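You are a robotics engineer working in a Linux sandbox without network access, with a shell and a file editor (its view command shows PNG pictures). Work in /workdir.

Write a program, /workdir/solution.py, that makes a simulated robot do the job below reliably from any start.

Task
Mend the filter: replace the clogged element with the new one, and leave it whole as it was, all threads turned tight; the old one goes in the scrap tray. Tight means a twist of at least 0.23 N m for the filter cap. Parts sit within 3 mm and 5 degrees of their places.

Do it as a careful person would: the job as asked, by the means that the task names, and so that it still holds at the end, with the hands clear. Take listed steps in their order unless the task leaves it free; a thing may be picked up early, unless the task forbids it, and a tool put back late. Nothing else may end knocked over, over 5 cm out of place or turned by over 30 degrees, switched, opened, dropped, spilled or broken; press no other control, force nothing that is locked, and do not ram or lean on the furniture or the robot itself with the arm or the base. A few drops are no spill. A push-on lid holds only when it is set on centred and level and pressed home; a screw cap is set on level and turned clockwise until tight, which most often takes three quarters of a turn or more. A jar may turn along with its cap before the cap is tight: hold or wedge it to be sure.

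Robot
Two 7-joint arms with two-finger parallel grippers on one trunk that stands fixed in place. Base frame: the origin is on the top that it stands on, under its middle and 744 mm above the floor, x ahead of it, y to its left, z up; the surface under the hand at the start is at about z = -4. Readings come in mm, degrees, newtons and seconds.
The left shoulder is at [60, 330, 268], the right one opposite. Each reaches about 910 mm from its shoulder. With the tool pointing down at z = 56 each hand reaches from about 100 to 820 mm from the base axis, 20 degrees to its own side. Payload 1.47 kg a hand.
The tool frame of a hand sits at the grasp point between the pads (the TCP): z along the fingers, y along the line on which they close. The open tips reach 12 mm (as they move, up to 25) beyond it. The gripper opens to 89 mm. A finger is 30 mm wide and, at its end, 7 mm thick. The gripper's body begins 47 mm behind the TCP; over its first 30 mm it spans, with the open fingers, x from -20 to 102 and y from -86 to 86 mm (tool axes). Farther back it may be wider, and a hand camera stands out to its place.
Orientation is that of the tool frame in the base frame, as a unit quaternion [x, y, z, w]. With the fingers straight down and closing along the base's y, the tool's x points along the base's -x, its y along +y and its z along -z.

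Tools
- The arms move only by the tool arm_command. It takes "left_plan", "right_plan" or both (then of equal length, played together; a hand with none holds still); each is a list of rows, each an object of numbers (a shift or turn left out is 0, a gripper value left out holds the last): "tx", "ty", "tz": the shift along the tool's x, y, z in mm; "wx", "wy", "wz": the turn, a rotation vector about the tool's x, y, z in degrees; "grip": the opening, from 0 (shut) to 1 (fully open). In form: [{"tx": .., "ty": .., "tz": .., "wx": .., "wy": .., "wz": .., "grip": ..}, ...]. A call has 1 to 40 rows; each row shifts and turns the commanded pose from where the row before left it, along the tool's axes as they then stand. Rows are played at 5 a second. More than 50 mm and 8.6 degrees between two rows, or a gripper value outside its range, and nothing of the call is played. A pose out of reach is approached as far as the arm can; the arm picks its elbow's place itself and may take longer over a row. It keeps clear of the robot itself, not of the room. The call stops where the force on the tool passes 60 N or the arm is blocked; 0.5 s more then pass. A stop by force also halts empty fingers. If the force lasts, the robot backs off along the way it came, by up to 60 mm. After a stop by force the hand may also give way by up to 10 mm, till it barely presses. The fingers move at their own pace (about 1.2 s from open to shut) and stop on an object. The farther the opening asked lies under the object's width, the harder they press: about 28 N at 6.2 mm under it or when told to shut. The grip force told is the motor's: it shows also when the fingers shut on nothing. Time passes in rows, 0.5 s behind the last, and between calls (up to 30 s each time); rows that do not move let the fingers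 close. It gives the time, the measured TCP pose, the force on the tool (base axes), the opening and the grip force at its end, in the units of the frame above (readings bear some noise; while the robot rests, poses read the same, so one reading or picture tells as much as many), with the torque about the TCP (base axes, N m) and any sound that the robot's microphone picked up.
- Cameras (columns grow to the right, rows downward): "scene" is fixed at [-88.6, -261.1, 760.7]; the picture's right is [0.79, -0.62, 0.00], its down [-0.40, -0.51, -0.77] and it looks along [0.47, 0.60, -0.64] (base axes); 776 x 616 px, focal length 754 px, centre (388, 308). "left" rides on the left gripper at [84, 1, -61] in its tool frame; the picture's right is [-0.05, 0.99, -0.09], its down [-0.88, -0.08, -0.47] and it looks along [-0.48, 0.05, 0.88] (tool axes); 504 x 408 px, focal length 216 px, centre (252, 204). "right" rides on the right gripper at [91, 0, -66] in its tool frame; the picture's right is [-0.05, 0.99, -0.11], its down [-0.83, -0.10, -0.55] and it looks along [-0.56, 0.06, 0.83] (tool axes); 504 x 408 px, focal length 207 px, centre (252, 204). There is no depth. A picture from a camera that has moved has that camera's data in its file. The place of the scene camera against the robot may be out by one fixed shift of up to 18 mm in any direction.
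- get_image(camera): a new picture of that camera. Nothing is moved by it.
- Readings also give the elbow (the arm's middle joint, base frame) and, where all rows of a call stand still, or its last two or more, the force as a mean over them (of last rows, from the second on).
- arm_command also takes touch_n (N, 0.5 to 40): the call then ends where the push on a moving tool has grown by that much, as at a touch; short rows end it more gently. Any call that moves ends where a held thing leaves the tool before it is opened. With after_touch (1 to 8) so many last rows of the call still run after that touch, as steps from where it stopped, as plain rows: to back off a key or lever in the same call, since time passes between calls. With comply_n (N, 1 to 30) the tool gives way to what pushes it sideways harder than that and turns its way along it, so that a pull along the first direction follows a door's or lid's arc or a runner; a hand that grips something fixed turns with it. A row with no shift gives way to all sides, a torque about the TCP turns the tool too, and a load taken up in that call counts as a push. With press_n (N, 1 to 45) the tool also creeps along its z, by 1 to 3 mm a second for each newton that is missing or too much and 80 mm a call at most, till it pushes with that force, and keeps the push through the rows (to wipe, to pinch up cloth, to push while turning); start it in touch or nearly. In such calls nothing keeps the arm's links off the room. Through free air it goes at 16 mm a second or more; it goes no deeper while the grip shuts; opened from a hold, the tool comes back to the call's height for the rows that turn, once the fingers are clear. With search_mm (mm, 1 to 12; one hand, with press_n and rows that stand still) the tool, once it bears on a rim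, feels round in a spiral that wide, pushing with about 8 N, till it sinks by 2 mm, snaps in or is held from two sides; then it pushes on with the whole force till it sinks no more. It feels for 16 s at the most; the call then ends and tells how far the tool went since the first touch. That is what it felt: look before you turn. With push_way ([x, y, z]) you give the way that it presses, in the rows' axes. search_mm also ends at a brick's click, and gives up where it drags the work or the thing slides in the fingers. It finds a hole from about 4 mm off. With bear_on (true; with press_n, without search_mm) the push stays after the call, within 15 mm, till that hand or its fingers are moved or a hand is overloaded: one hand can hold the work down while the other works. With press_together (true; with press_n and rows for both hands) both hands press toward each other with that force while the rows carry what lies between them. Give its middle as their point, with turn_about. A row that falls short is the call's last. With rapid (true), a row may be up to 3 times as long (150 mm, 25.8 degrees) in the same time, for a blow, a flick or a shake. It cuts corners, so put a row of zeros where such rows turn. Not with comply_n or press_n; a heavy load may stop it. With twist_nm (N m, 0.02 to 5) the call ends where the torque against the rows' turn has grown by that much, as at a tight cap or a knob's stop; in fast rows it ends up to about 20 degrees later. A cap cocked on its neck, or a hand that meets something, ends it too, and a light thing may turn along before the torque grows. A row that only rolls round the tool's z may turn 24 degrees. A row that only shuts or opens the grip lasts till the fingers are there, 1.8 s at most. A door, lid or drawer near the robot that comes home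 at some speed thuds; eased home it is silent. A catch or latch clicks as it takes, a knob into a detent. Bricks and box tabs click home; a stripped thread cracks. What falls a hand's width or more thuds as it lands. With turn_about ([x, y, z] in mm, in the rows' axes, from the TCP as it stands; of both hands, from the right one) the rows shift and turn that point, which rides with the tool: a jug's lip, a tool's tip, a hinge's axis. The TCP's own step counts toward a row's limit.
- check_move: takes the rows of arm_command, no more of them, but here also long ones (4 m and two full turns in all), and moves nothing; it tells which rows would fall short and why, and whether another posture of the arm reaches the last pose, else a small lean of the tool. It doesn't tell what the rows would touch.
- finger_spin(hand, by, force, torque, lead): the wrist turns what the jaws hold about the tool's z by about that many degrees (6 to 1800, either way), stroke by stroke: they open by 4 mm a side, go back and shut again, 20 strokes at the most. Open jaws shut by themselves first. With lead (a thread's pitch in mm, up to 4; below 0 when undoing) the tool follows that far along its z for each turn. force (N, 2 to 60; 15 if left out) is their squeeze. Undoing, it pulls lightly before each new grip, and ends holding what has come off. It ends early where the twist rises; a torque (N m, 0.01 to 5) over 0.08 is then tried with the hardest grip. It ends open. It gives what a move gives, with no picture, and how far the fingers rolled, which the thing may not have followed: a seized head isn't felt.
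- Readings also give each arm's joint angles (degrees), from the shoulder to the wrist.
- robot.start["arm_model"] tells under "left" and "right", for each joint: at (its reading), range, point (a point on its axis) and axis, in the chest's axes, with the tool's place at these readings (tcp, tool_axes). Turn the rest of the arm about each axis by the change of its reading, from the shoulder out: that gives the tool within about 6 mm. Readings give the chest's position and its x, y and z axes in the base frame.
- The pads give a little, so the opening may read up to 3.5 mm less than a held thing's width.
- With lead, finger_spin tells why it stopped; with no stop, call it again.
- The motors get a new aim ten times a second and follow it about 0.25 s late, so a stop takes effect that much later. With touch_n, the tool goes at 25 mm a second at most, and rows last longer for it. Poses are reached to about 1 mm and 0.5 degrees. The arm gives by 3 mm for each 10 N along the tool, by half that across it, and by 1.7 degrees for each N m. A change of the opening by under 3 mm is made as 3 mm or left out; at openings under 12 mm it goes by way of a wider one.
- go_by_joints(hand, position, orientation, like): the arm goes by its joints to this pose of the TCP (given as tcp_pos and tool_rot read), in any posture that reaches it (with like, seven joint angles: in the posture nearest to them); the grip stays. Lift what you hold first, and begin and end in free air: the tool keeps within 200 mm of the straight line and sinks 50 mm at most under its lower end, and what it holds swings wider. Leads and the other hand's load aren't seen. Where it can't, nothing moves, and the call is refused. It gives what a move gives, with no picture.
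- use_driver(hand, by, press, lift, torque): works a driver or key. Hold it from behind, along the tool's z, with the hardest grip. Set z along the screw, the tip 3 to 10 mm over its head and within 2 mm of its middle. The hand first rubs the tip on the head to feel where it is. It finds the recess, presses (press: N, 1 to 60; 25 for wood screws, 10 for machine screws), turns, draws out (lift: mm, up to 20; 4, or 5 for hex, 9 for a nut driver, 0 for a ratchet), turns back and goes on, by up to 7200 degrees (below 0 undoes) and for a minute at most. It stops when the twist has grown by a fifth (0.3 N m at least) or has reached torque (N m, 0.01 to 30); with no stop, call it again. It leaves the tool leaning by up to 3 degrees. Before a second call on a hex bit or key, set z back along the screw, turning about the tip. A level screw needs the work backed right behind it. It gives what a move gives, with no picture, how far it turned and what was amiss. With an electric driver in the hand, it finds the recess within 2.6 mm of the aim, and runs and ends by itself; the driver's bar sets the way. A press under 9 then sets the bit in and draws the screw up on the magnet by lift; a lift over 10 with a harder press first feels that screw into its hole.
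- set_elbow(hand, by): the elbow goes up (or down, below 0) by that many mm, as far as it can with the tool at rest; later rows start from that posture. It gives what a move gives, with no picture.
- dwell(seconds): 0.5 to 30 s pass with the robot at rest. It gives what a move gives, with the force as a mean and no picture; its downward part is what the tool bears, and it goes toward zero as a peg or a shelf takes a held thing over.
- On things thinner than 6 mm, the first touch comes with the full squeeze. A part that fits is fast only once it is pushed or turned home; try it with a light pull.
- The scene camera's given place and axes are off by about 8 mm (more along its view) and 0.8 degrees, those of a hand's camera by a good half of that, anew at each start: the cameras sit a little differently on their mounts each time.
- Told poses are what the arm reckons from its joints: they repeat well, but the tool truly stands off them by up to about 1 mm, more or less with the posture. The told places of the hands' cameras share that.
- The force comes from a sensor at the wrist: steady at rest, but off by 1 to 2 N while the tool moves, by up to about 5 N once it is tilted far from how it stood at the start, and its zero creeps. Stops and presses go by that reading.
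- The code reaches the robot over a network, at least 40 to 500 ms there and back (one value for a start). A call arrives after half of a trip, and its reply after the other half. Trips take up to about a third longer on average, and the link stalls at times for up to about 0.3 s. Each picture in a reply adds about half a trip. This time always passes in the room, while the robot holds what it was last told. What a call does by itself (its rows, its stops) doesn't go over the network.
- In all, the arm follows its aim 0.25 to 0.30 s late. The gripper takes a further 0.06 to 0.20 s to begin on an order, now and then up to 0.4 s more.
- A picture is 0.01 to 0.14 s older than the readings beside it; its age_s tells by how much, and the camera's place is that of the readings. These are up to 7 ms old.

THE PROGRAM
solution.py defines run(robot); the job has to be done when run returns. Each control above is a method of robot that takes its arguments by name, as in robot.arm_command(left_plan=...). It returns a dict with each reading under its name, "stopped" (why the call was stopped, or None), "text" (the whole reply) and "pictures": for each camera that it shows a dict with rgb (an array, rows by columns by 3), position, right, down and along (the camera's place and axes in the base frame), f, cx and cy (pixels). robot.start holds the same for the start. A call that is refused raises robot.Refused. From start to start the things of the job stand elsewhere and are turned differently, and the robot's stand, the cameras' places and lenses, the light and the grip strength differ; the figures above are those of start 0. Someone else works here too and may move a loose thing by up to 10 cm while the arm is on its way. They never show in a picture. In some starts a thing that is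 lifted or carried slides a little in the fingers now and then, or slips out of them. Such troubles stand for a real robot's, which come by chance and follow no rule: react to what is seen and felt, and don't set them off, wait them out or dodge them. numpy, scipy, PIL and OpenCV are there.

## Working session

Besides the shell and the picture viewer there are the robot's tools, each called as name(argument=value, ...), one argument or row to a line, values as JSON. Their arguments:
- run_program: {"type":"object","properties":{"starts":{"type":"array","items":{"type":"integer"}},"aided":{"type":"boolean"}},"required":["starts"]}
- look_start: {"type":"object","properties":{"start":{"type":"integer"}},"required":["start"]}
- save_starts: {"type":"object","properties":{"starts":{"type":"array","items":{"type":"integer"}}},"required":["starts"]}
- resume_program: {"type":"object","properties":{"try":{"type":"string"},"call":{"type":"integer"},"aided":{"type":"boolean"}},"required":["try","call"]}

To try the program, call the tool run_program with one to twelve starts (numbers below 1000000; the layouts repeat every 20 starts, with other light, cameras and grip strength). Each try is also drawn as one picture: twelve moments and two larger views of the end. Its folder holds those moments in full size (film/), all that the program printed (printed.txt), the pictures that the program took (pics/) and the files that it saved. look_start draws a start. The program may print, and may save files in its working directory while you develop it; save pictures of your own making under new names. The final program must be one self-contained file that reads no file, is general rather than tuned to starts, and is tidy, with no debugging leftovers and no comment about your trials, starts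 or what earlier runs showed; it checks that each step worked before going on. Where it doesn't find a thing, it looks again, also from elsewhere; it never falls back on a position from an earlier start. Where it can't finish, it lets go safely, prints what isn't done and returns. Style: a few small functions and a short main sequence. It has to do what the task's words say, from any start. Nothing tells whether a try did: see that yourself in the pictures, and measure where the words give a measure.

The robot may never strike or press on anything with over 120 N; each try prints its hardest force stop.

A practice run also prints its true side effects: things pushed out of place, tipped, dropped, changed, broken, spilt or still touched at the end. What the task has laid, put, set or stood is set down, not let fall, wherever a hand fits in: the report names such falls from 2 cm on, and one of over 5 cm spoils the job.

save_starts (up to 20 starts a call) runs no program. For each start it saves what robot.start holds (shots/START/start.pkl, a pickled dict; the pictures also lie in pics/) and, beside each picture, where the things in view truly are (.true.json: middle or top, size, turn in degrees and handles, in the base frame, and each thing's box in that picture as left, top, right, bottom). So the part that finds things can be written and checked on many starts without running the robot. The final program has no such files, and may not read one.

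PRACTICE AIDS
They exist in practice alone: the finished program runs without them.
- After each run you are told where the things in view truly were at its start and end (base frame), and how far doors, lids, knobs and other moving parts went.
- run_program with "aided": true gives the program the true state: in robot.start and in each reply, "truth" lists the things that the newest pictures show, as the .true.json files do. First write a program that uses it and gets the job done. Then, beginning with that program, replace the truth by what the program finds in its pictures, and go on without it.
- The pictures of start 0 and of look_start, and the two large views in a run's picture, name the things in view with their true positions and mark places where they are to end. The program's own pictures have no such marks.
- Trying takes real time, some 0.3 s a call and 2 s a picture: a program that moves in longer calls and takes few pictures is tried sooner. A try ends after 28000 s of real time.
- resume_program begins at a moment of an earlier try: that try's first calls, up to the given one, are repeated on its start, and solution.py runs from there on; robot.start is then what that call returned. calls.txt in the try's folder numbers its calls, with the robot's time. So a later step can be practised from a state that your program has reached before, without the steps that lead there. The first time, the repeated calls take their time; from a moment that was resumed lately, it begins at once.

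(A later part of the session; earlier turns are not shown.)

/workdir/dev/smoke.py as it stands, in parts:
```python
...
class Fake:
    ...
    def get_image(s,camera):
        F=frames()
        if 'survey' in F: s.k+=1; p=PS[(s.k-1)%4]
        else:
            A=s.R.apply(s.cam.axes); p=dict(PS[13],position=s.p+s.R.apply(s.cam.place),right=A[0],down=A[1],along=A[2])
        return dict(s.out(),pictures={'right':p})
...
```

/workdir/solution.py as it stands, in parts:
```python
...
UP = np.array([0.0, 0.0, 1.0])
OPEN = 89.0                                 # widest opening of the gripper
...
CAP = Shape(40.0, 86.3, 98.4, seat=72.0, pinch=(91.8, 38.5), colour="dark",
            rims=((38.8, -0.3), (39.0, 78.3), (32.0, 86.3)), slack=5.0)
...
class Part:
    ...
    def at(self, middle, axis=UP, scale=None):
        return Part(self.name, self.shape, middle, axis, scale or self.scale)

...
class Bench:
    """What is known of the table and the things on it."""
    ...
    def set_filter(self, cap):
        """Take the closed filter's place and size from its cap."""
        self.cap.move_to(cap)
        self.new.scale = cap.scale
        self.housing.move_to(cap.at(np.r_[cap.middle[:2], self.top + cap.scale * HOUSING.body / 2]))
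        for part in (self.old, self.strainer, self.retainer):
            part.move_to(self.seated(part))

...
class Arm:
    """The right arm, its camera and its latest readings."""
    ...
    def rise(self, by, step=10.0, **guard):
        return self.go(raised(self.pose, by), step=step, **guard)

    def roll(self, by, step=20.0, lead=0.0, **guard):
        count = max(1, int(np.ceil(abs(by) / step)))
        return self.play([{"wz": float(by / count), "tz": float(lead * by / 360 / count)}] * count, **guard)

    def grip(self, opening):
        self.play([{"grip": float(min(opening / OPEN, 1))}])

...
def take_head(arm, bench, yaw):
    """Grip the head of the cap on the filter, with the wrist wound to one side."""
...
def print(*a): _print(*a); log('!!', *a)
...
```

```bash
cd /workdir && python - <<'EOF'
import cv2,numpy as np
a=cv2.imread('runs/046_start505/back.png'); b=cv2.imread('runs/046_start505/bulk.png')
cv2.circle(b,(int((-47+100)/5),int((217+650)/5)),4,(0,0,255),1)
a=cv2.copyMakeBorder(a,0,b.shape[0]-a.shape[0],0,0,0)
cv2.imwrite('/tmp/bk.png',np.hstack([a,b]))
EOF
grep survey runs/046_start505/log.txt | grep -v PIC | sed -n 15,22p | cut -c1-160
```

```text
23 _run.survey.recentre t 991.9 [309.8, -20.1, 349.2] F [0.2, 0.1, 0.6] Tz -0.01 w 88.7 0.1 j [33, -16, 15, 113, 4, 83, 26]  
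24 survey.recentre.unwind t 993.2 [309.9, -20.3, 350.5] F [0.2, 0.0, -0.1] Tz -0.02 w 88.7 0.1 j [50, -15, 2, 113, 0, 83, 30]  
25 _run.survey.grip t 994.2 [309.8, -20.2, 350.5] F [0.2, 0.0, -0.1] Tz -0.02 w 88.7 0.1 j [49, -15, 2, 113, 0, 83, 30]  
26 _run.survey t 996.2 [299.6, 149.4, 389.8] F [-0.3, 0.2, 0.2] Tz -0.03 w 88.7 0.1 j [55, 3, 12, 90, -8, 76, 34]  
28 _run.survey t 998.7 [341.3, -11.1, 400.3] F [0.1, 0.0, 0.1] Tz -0.03 w 88.7 0.1 j [46, -16, 4, 107, -4, 81, 32]  
30 _run.survey t 1001.2 [318.7, -207.4, 399.6] F [-0.1, 0.1, 0.1] Tz -0.02 w 88.7 0.1 j [39, -44, -4, 128, -11, 86, 40]  
32 _run.survey t 1003.7 [482.2, -135.3, 400.7] F [-0.7, -0.1, 0.2] Tz -0.04 w 88.7 0.1 j [37, -13, -7, 106, -11, 74, 37]  
34 _run.survey.recentre t 1010.8 [309.5, -20.5, 349.6] F [0.3, -0.2, 0.3] Tz -0.01 w 88.7 0.2 j [71, -17, -16, 113, -5, 82, -126]  
```

View /tmp/bk.png

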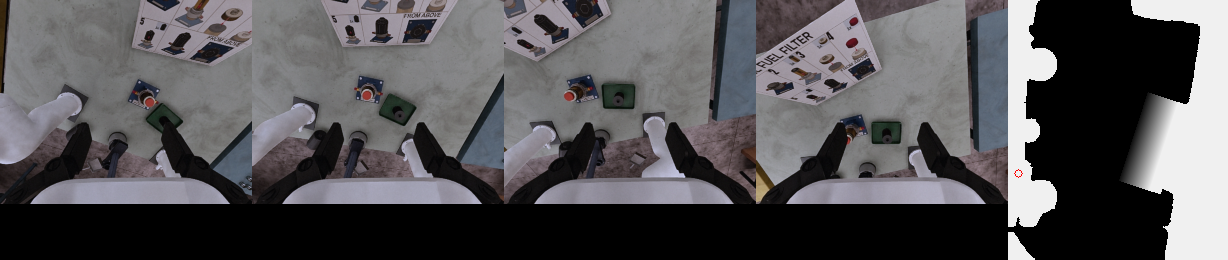

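```bash
cd /workdir && cp bak/src8/*.py src/ && cat src/*.py > solution.py && cmp solution.py bak/final3.py && echo same
```

```text
same
```

run_program(
  starts=[512,513,514,515,516,517,518,519,522,523,525,531],
)

```text
start 512: the program ran to its end; ended at 735 s after 416 calls; force stops 0; side effects: none; picture: runs/047_start512/film.png
truly, at the start (base frame, mm): new element middle [237.0, 343.0, 30.0], turned 118.0 degrees; filter cap middle [250.0, 160.0, 99.0], turned -79.0 degrees; diesel scrap top [140.0, 42.0, -3.0], turned -77.0 degrees; leaflet middle [526.0, 207.0, 133.0], turned -64.0 degrees; scrap tray middle [140.0, 42.0, 5.0], turned -77.0 degrees
truly, at the end (base frame, mm): new element middle [250.0, 160.0, 69.0], turned -114.0 degrees; filter cap middle [250.0, 160.0, 99.0], turned -177.0 degrees; clogged element middle [140.0, 45.0, 34.0], turned -100.0 degrees; diesel scrap top [140.0, 42.0, -3.0], turned -77.0 degrees; scrap tray middle [140.0, 42.0, 5.0], turned -77.0 degrees; leaflet middle [526.0, 207.0, 133.0], turned -64.0 degrees
The filter is mended.

start 513: the program ran to its end; ended at 854 s after 425 calls; force stops 0; side effects: none; picture: runs/047_start513/film.png
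truly, at the start (base frame, mm): new element middle [178.0, 124.0, 38.0], turned 15.0 degrees; filter cap middle [243.0, 20.0, 113.0], turned 31.0 degrees; diesel scrap top [118.0, -168.0, 3.0], turned -94.0 degrees; leaflet middle [523.0, 116.0, 130.0], turned -107.0 degrees
truly, at the end (base frame, mm): new element middle [242.0, 21.0, 80.0], turned -29.0 degrees; filter cap middle [243.0, 20.0, 112.0], turned 163.0 degrees; clogged element middle [116.0, -149.0, 42.0], turned -48.0 degrees; diesel scrap top [118.0, -168.0, 3.0], turned -94.0 degrees; leaflet middle [523.0, 116.0, 130.0], turned -107.0 degrees; scrap tray middle [118.0, -168.0, 12.0], turned -94.0 degrees
The filter is mended.

start 514: the program ran to its end; ended at 788 s after 417 calls; force stops 0; side effects: none; picture: runs/047_start514/film.png
truly, at the start (base frame, mm): new element middle [318.0, 288.0, 40.0], turned -122.0 degrees; filter cap middle [277.0, 172.0, 117.0], turned -85.0 degrees; diesel scrap top [145.0, -18.0, 3.0], turned -85.0 degrees; leaflet middle [577.0, 207.0, 140.0], turned -80.0 degrees
truly, at the end (base frame, mm): new element middle [277.0, 173.0, 84.0], turned -169.0 degrees; filter cap middle [277.0, 172.0, 117.0], turned 168.0 degrees; clogged element middle [144.0, -20.0, 44.0], turned -122.0 degrees; diesel scrap top [145.0, -18.0, 3.0], turned -85.0 degrees; scrap tray middle [145.0, -18.0, 11.0], turned -85.0 degrees; leaflet middle [577.0, 207.0, 140.0], turned -80.0 degrees
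The filter is mended.

start 515: the program ran to its end; ended at 845 s after 421 calls; force stops 0; side effects: none; picture: runs/047_start515/film.png
truly, at the start (base frame, mm): new element middle [256.0, 356.0, 28.0], turned -51.0 degrees; filter cap middle [278.0, 147.0, 98.0], turned 122.0 degrees; diesel scrap top [375.0, -18.0, -4.0], turned -80.0 degrees; leaflet middle [580.0, 102.0, 116.0], turned -92.0 degrees; scrap tray middle [375.0, -18.0, 4.0], turned -80.0 degrees
truly, at the end (base frame, mm): new element middle [278.0, 147.0, 67.0], turned 1.0 degrees; filter cap middle [278.0, 147.0, 96.0], turned 10.0 degrees; clogged element middle [380.0, -20.0, 32.0], turned -93.0 degrees; diesel scrap top [376.0, -18.0, -4.0], turned -80.0 degrees; scrap tray middle [376.0, -18.0, 4.0], turned -80.0 degrees; leaflet middle [580.0, 102.0, 116.0], turned -92.0 degrees
The filter is mended.

start 516: the program ran to its end; ended at 740 s after 418 calls; force stops 0; side effects: none; picture: runs/047_start516/film.png
truly, at the start (base frame, mm): new element middle [215.0, 207.0, 30.0], turned 122.0 degrees; filter cap middle [286.0, 90.0, 101.0], turned -99.0 degrees; diesel scrap top [247.0, -99.0, -2.0], turned -34.0 degrees; leaflet middle [517.0, 30.0, 123.0], turned -71.0 degrees
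truly, at the end (base frame, mm): new element middle [286.0, 90.0, 69.0], turned 95.0 degrees; filter cap middle [286.0, 90.0, 98.0], turned 166.0 degrees; clogged element middle [245.0, -99.0, 34.0], turned -85.0 degrees; diesel scrap top [247.0, -99.0, -2.0], turned -34.0 degrees; leaflet middle [517.0, 30.0, 123.0], turned -71.0 degrees; scrap tray middle [247.0, -99.0, 6.0], turned -34.0 degrees
The filter is mended.

start 517: the program ran to its end; ended at 841 s after 432 calls; force stops 0; side effects: none; picture: runs/047_start517/film.png
truly, at the start (base frame, mm): new element middle [163.0, 180.0, 31.0], turned -108.0 degrees; filter cap middle [314.0, 94.0, 105.0], turned -93.0 degrees; diesel scrap top [287.0, -111.0, -4.0], turned -119.0 degrees; leaflet middle [565.0, -48.0, 119.0], turned -82.0 degrees; scrap tray middle [287.0, -111.0, 4.0], turned -119.0 degrees
truly, at the end (base frame, mm): filter cap middle [314.0, 94.0, 105.0], turned 175.0 degrees; clogged element middle [295.0, -89.0, 35.0], turned -106.0 degrees; diesel scrap top [288.0, -110.0, -4.0], turned -119.0 degrees; scrap tray middle [288.0, -110.0, 4.0], turned -119.0 degrees; leaflet middle [565.0, -48.0, 119.0], turned -82.0 degrees
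The filter is mended.

start 518: the program ran to its end; ended at 932 s after 468 calls; force stops 0; side effects: none; picture: runs/047_start518/film.png
truly, at the start (base frame, mm): new element middle [326.0, 181.0, 31.0], turned 92.0 degrees; filter cap middle [305.0, 7.0, 100.0], turned 86.0 degrees; diesel scrap top [164.0, -145.0, 0.0], turned -96.0 degrees; leaflet middle [536.0, -101.0, 131.0], turned -105.0 degrees; scrap tray middle [164.0, -145.0, 8.0], turned -96.0 degrees
truly, at the end (base frame, mm): new element middle [306.0, 7.0, 70.0], turned 99.0 degrees; filter cap middle [305.0, 7.0, 98.0], turned -77.0 degrees; clogged element middle [166.0, -144.0, 35.0], turned -86.0 degrees; diesel scrap top [164.0, -144.0, 0.0], turned -96.0 degrees; leaflet middle [536.0, -101.0, 131.0], turned -105.0 degrees; scrap tray middle [164.0, -144.0, 8.0], turned -96.0 degrees
Trying again: stopped in row 7 (right hand): the held thing left the tool; the commanded pose is now the measured one
The filter is mended.

start 519: the program ran to its end; ended at 859 s after 482 calls; force stops 0; side effects: none; picture: runs/047_start519/film.png
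truly, at the start (base frame, mm): new element middle [326.0, 162.0, 36.0], turned -47.0 degrees; filter cap middle [320.0, 36.0, 111.0], turned -105.0 degrees; diesel scrap top [227.0, -161.0, 1.0], turned -81.0 degrees; scrap tray middle [227.0, -161.0, 10.0], turned -81.0 degrees; leaflet middle [638.0, 38.0, 124.0], turned -106.0 degrees
truly, at the end (base frame, mm): new element middle [320.0, 36.0, 79.0], turned -101.0 degrees; filter cap middle [320.0, 36.0, 111.0], turned -105.0 degrees; clogged element middle [226.0, -165.0, 40.0], turned -119.0 degrees; diesel scrap top [227.0, -161.0, 1.0], turned -81.0 degrees; scrap tray middle [227.0, -161.0, 10.0], turned -81.0 degrees; leaflet middle [638.0, 38.0, 124.0], turned -106.0 degrees
Trying again: the new element didn't go home
The filter is mended.

start 522: the program ran to its end; ended at 799 s after 463 calls; force stops 0; side effects: none; picture: runs/047_start522/film.png
truly, at the start (base frame, mm): new element middle [248.0, 217.0, 35.0], turned -62.0 degrees; filter cap middle [240.0, 89.0, 114.0], turned 160.0 degrees; diesel scrap top [170.0, -172.0, -2.0], turned -129.0 degrees; leaflet middle [549.0, -45.0, 122.0], turned -79.0 degrees
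truly, at the end (base frame, mm): new element middle [241.0, 89.0, 79.0], turned 52.0 degrees; filter cap middle [240.0, 89.0, 112.0], turned -22.0 degrees; clogged element middle [171.0, -174.0, 39.0], turned -103.0 degrees; diesel scrap top [170.0, -171.0, -2.0], turned -129.0 degrees; leaflet middle [549.0, -45.0, 122.0], turned -79.0 degrees; scrap tray middle [170.0, -171.0, 6.0], turned -129.0 degrees
Trying again: the new element isn't between the fingers
The filter is mended.

start 523: the program ran to its end; ended at 864 s after 420 calls; force stops 0; side effects: none; picture: runs/047_start523/film.png
truly, at the start (base frame, mm): new element middle [204.0, 47.0, 33.0], turned 153.0 degrees; filter cap middle [318.0, -91.0, 113.0], turned -129.0 degrees; diesel scrap top [164.0, -174.0, -5.0], turned -53.0 degrees; leaflet middle [545.0, -92.0, 120.0], turned -107.0 degrees; scrap tray middle [164.0, -174.0, 3.0], turned -53.0 degrees
truly, at the end (base frame, mm): new element middle [318.0, -91.0, 77.0], turned 126.0 degrees; filter cap middle [318.0, -91.0, 110.0], turned 7.0 degrees; clogged element middle [161.0, -175.0, 36.0], turned -83.0 degrees; diesel scrap top [164.0, -174.0, -5.0], turned -53.0 degrees; leaflet middle [545.0, -92.0, 120.0], turned -107.0 degrees; scrap tray middle [164.0, -174.0, 3.0], turned -53.0 degrees
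The filter is mended.

start 525: the program ran to its end; ended at 954 s after 496 calls; force stops 0; side effects: none; picture: runs/047_start525/film.png
truly, at the start (base frame, mm): new element middle [352.0, 145.0, 32.0], turned -95.0 degrees; filter cap middle [311.0, 35.0, 102.0], turned -81.0 degrees; diesel scrap top [257.0, -143.0, -1.0], turned -96.0 degrees; scrap tray middle [257.0, -143.0, 8.0], turned -96.0 degrees; leaflet middle [612.0, 63.0, 119.0], turned -68.0 degrees
truly, at the end (base frame, mm): new element middle [311.0, 35.0, 73.0], turned -82.0 degrees; filter cap middle [311.0, 35.0, 102.0], turned -149.0 degrees; clogged element middle [260.0, -145.0, 36.0], turned -91.0 degrees; diesel scrap top [258.0, -143.0, -1.0], turned -96.0 degrees; scrap tray middle [258.0, -143.0, 8.0], turned -96.0 degrees; leaflet middle [612.0, 63.0, 119.0], turned -68.0 degrees
Trying again: stopped in row 7 (right hand): the held thing left the tool; the commanded pose is now the measured one
Trying again: stopped in row 6 (right hand): the held thing left the tool; the commanded pose is now the measured one
Trying again: the retainer slid in the fingers
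The filter is mended.

start 531: the program ran to its end; ended at 901 s after 468 calls; force stops 0; side effects: none; picture: runs/047_start531/film.png
truly, at the start (base frame, mm): new element middle [418.0, -11.0, 33.0], turned 7.0 degrees; filter cap middle [535.0, 25.0, 107.0], turned 111.0 degrees; diesel scrap top [798.0, -21.0, -1.0], turned -35.0 degrees
truly, at the end (base frame, mm): new element middle [535.0, 25.0, 75.0], turned 22.0 degrees; filter cap middle [535.0, 25.0, 106.0], turned 56.0 degrees; clogged element middle [800.0, -18.0, 37.0], turned 50.0 degrees; diesel scrap top [798.0, -21.0, -1.0], turned -35.0 degrees
Trying again: the strainer isn't between the fingers
The filter is mended.
```

```bash
cd /workdir && python dev/stk.py '047*' && python - <<'EOF'
import glob,cv2,numpy as np
ims=[]
for d in sorted(glob.glob('runs/045_*')+glob.glob('runs/047_*')):
    im=cv2.imread(d+'/film.png')[600:900,760:1160]; im=cv2.resize(im,(240,180),interpolation=cv2.INTER_AREA)
    cv2.putText(im,d[-3:],(3,14),0,.5,(0,255,255),1); ims.append(im)
cv2.imwrite('/tmp/ends.png',np.vstack([np.hstack(ims[i:i+6]) for i in range(0,24,6)]))
EOF
cat > dev/tq.py <<'EOF'
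def run(robot):
    r = robot.get_image(camera="right")
    robot.start = {**robot.start, "pictures": r["pictures"]}
    def cap(): return [o for o in robot.get_image(camera="right")["truth"] if "cap" in o["name"]][0]
    arm, bench = Arm(robot), Bench()
    o = cap(); print(o)
    s = (o["foot_top_z"][1] - o["foot_top_z"][0]) / CAP.height
    bench.top = -4; bench.bare[:] = True; bench.bulk = bench.bulk * 0
    bench.set_filter(bench.cap.at(np.r_[o["centre"][:2], o["foot_top_z"][0] + 1 + s * CAP.body / 2], UP, s))
    take_head(arm, bench, 60)
    for k in range(14):
        y = arm.yaw
        hit = arm.roll(1.5, 0.5)
        print(round(y - arm.yaw, 1), 'Tz', arm.twist, 'w', arm.opening, {k: v for k, v in cap().items() if 'turn' in k or 'yaw' in k})
        if abs(arm.twist) > 0.4: break
    arm.grip(OPEN); arm.rise(100)
EOF
cat src/*.py dev/tq.py > solution.py; tail -2 runs/047_start525/calls.txt
```

```text
495 952.3 s go_by_joints
496 953.4 s arm_command
```

View /tmp/stk_047.png

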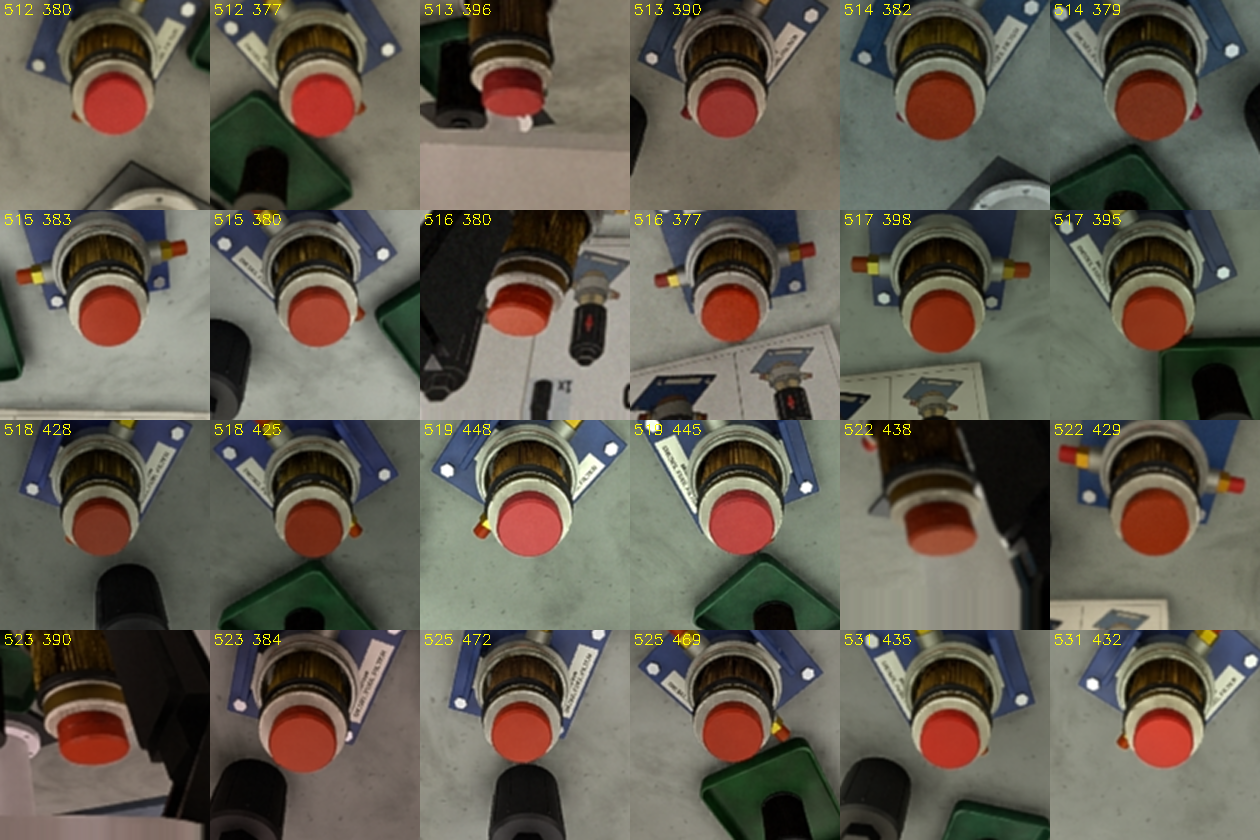

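View /tmp/ends.png

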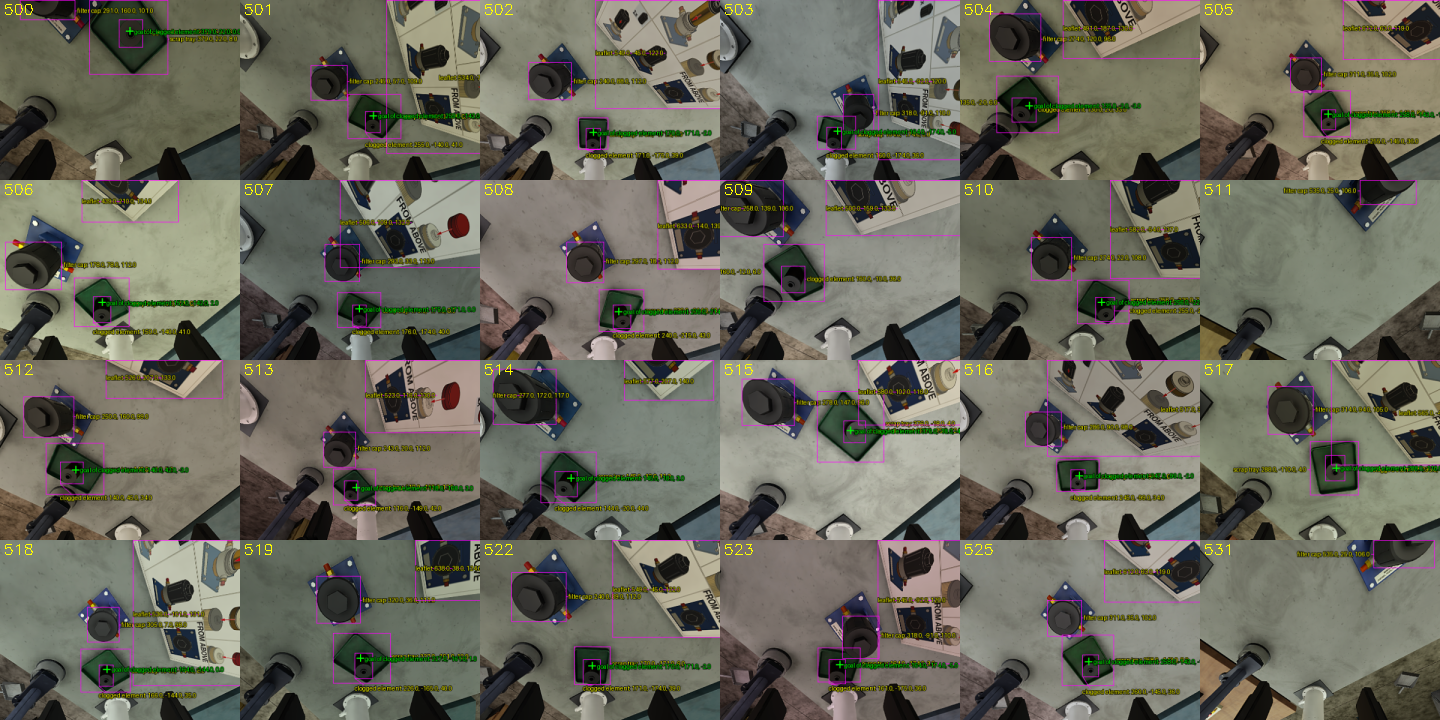

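resume_program(
  try="047_start525",
  call=496,
  aided=true,
)

```text
start 525: the program ran to its end; ended at 972 s after 12 calls; force stops 0; side effects: none; picture: runs/048_start525/film.png
truly, at the start (base frame, mm): new element middle [352.0, 145.0, 32.0], turned -95.0 degrees; filter cap middle [311.0, 35.0, 102.0], turned -81.0 degrees; diesel scrap top [257.0, -143.0, -1.0], turned -96.0 degrees; scrap tray middle [257.0, -143.0, 8.0], turned -96.0 degrees; leaflet middle [612.0, 63.0, 119.0], turned -68.0 degrees
truly, at the end (base frame, mm): new element middle [311.0, 35.0, 73.0], turned -82.0 degrees; filter cap middle [311.0, 35.0, 102.0], turned -149.0 degrees; clogged element middle [260.0, -145.0, 36.0], turned -91.0 degrees; diesel scrap top [258.0, -143.0, -1.0], turned -96.0 degrees; scrap tray middle [258.0, -143.0, 8.0], turned -96.0 degrees; leaflet middle [612.0, 63.0, 119.0], turned -68.0 degrees
{'name': 'filter cap', 'centre': [311.0, 35.0, 102.0], 'size': [75.0, 75.0, 95.0], 'yaw': -149.0, 'tilt': 0, 'foot_top_z': [55.0, 150.0]}
0.0 Tz 0.56 w 38.4 {'yaw': -149.0}
```

```bash
cd /workdir && cat src/*.py > solution.py && cmp solution.py runs/047_start525/solution.py && cmp solution.py runs/045_start500/solution.py && echo "identical to the tested file"; python -c "import solution; print(solution.run)"; grep -c "^def run" solution.py; grep -nE "truth|pickle|imwrite|open\(" solution.py; echo "tries with a slip:"; grep -l "left the tool\|slipped" runs/04[57]_*/printed.txt | wc -l; echo "slips:"; cat runs/04[57]_*/printed.txt | grep -c "left the tool\|slipped"; echo "slid:"; grep -l "slid in" runs/04[57]_*/printed.txt; echo "empty grips:"; grep -l "between the fingers" runs/04[57]_*/printed.txt | wc -l; echo "other:";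 grep -v "left the tool\|slid in\|between the fingers\|is mended" runs/04[57]_*/printed.txt; grep -l "is mended" runs/04[57]_*/printed.txt | wc -l
```

```text
identical to the tested file
<function run at 0x7fbc666b1da0>
1
tries with a slip:
5
slips:
9
slid:
runs/045_start505/printed.txt
runs/047_start525/printed.txt
empty grips:
5
other:
runs/045_start505/printed.txt:Trying again: the cap isn't to be found
runs/047_start519/printed.txt:Trying again: the new element didn't go home
24
```

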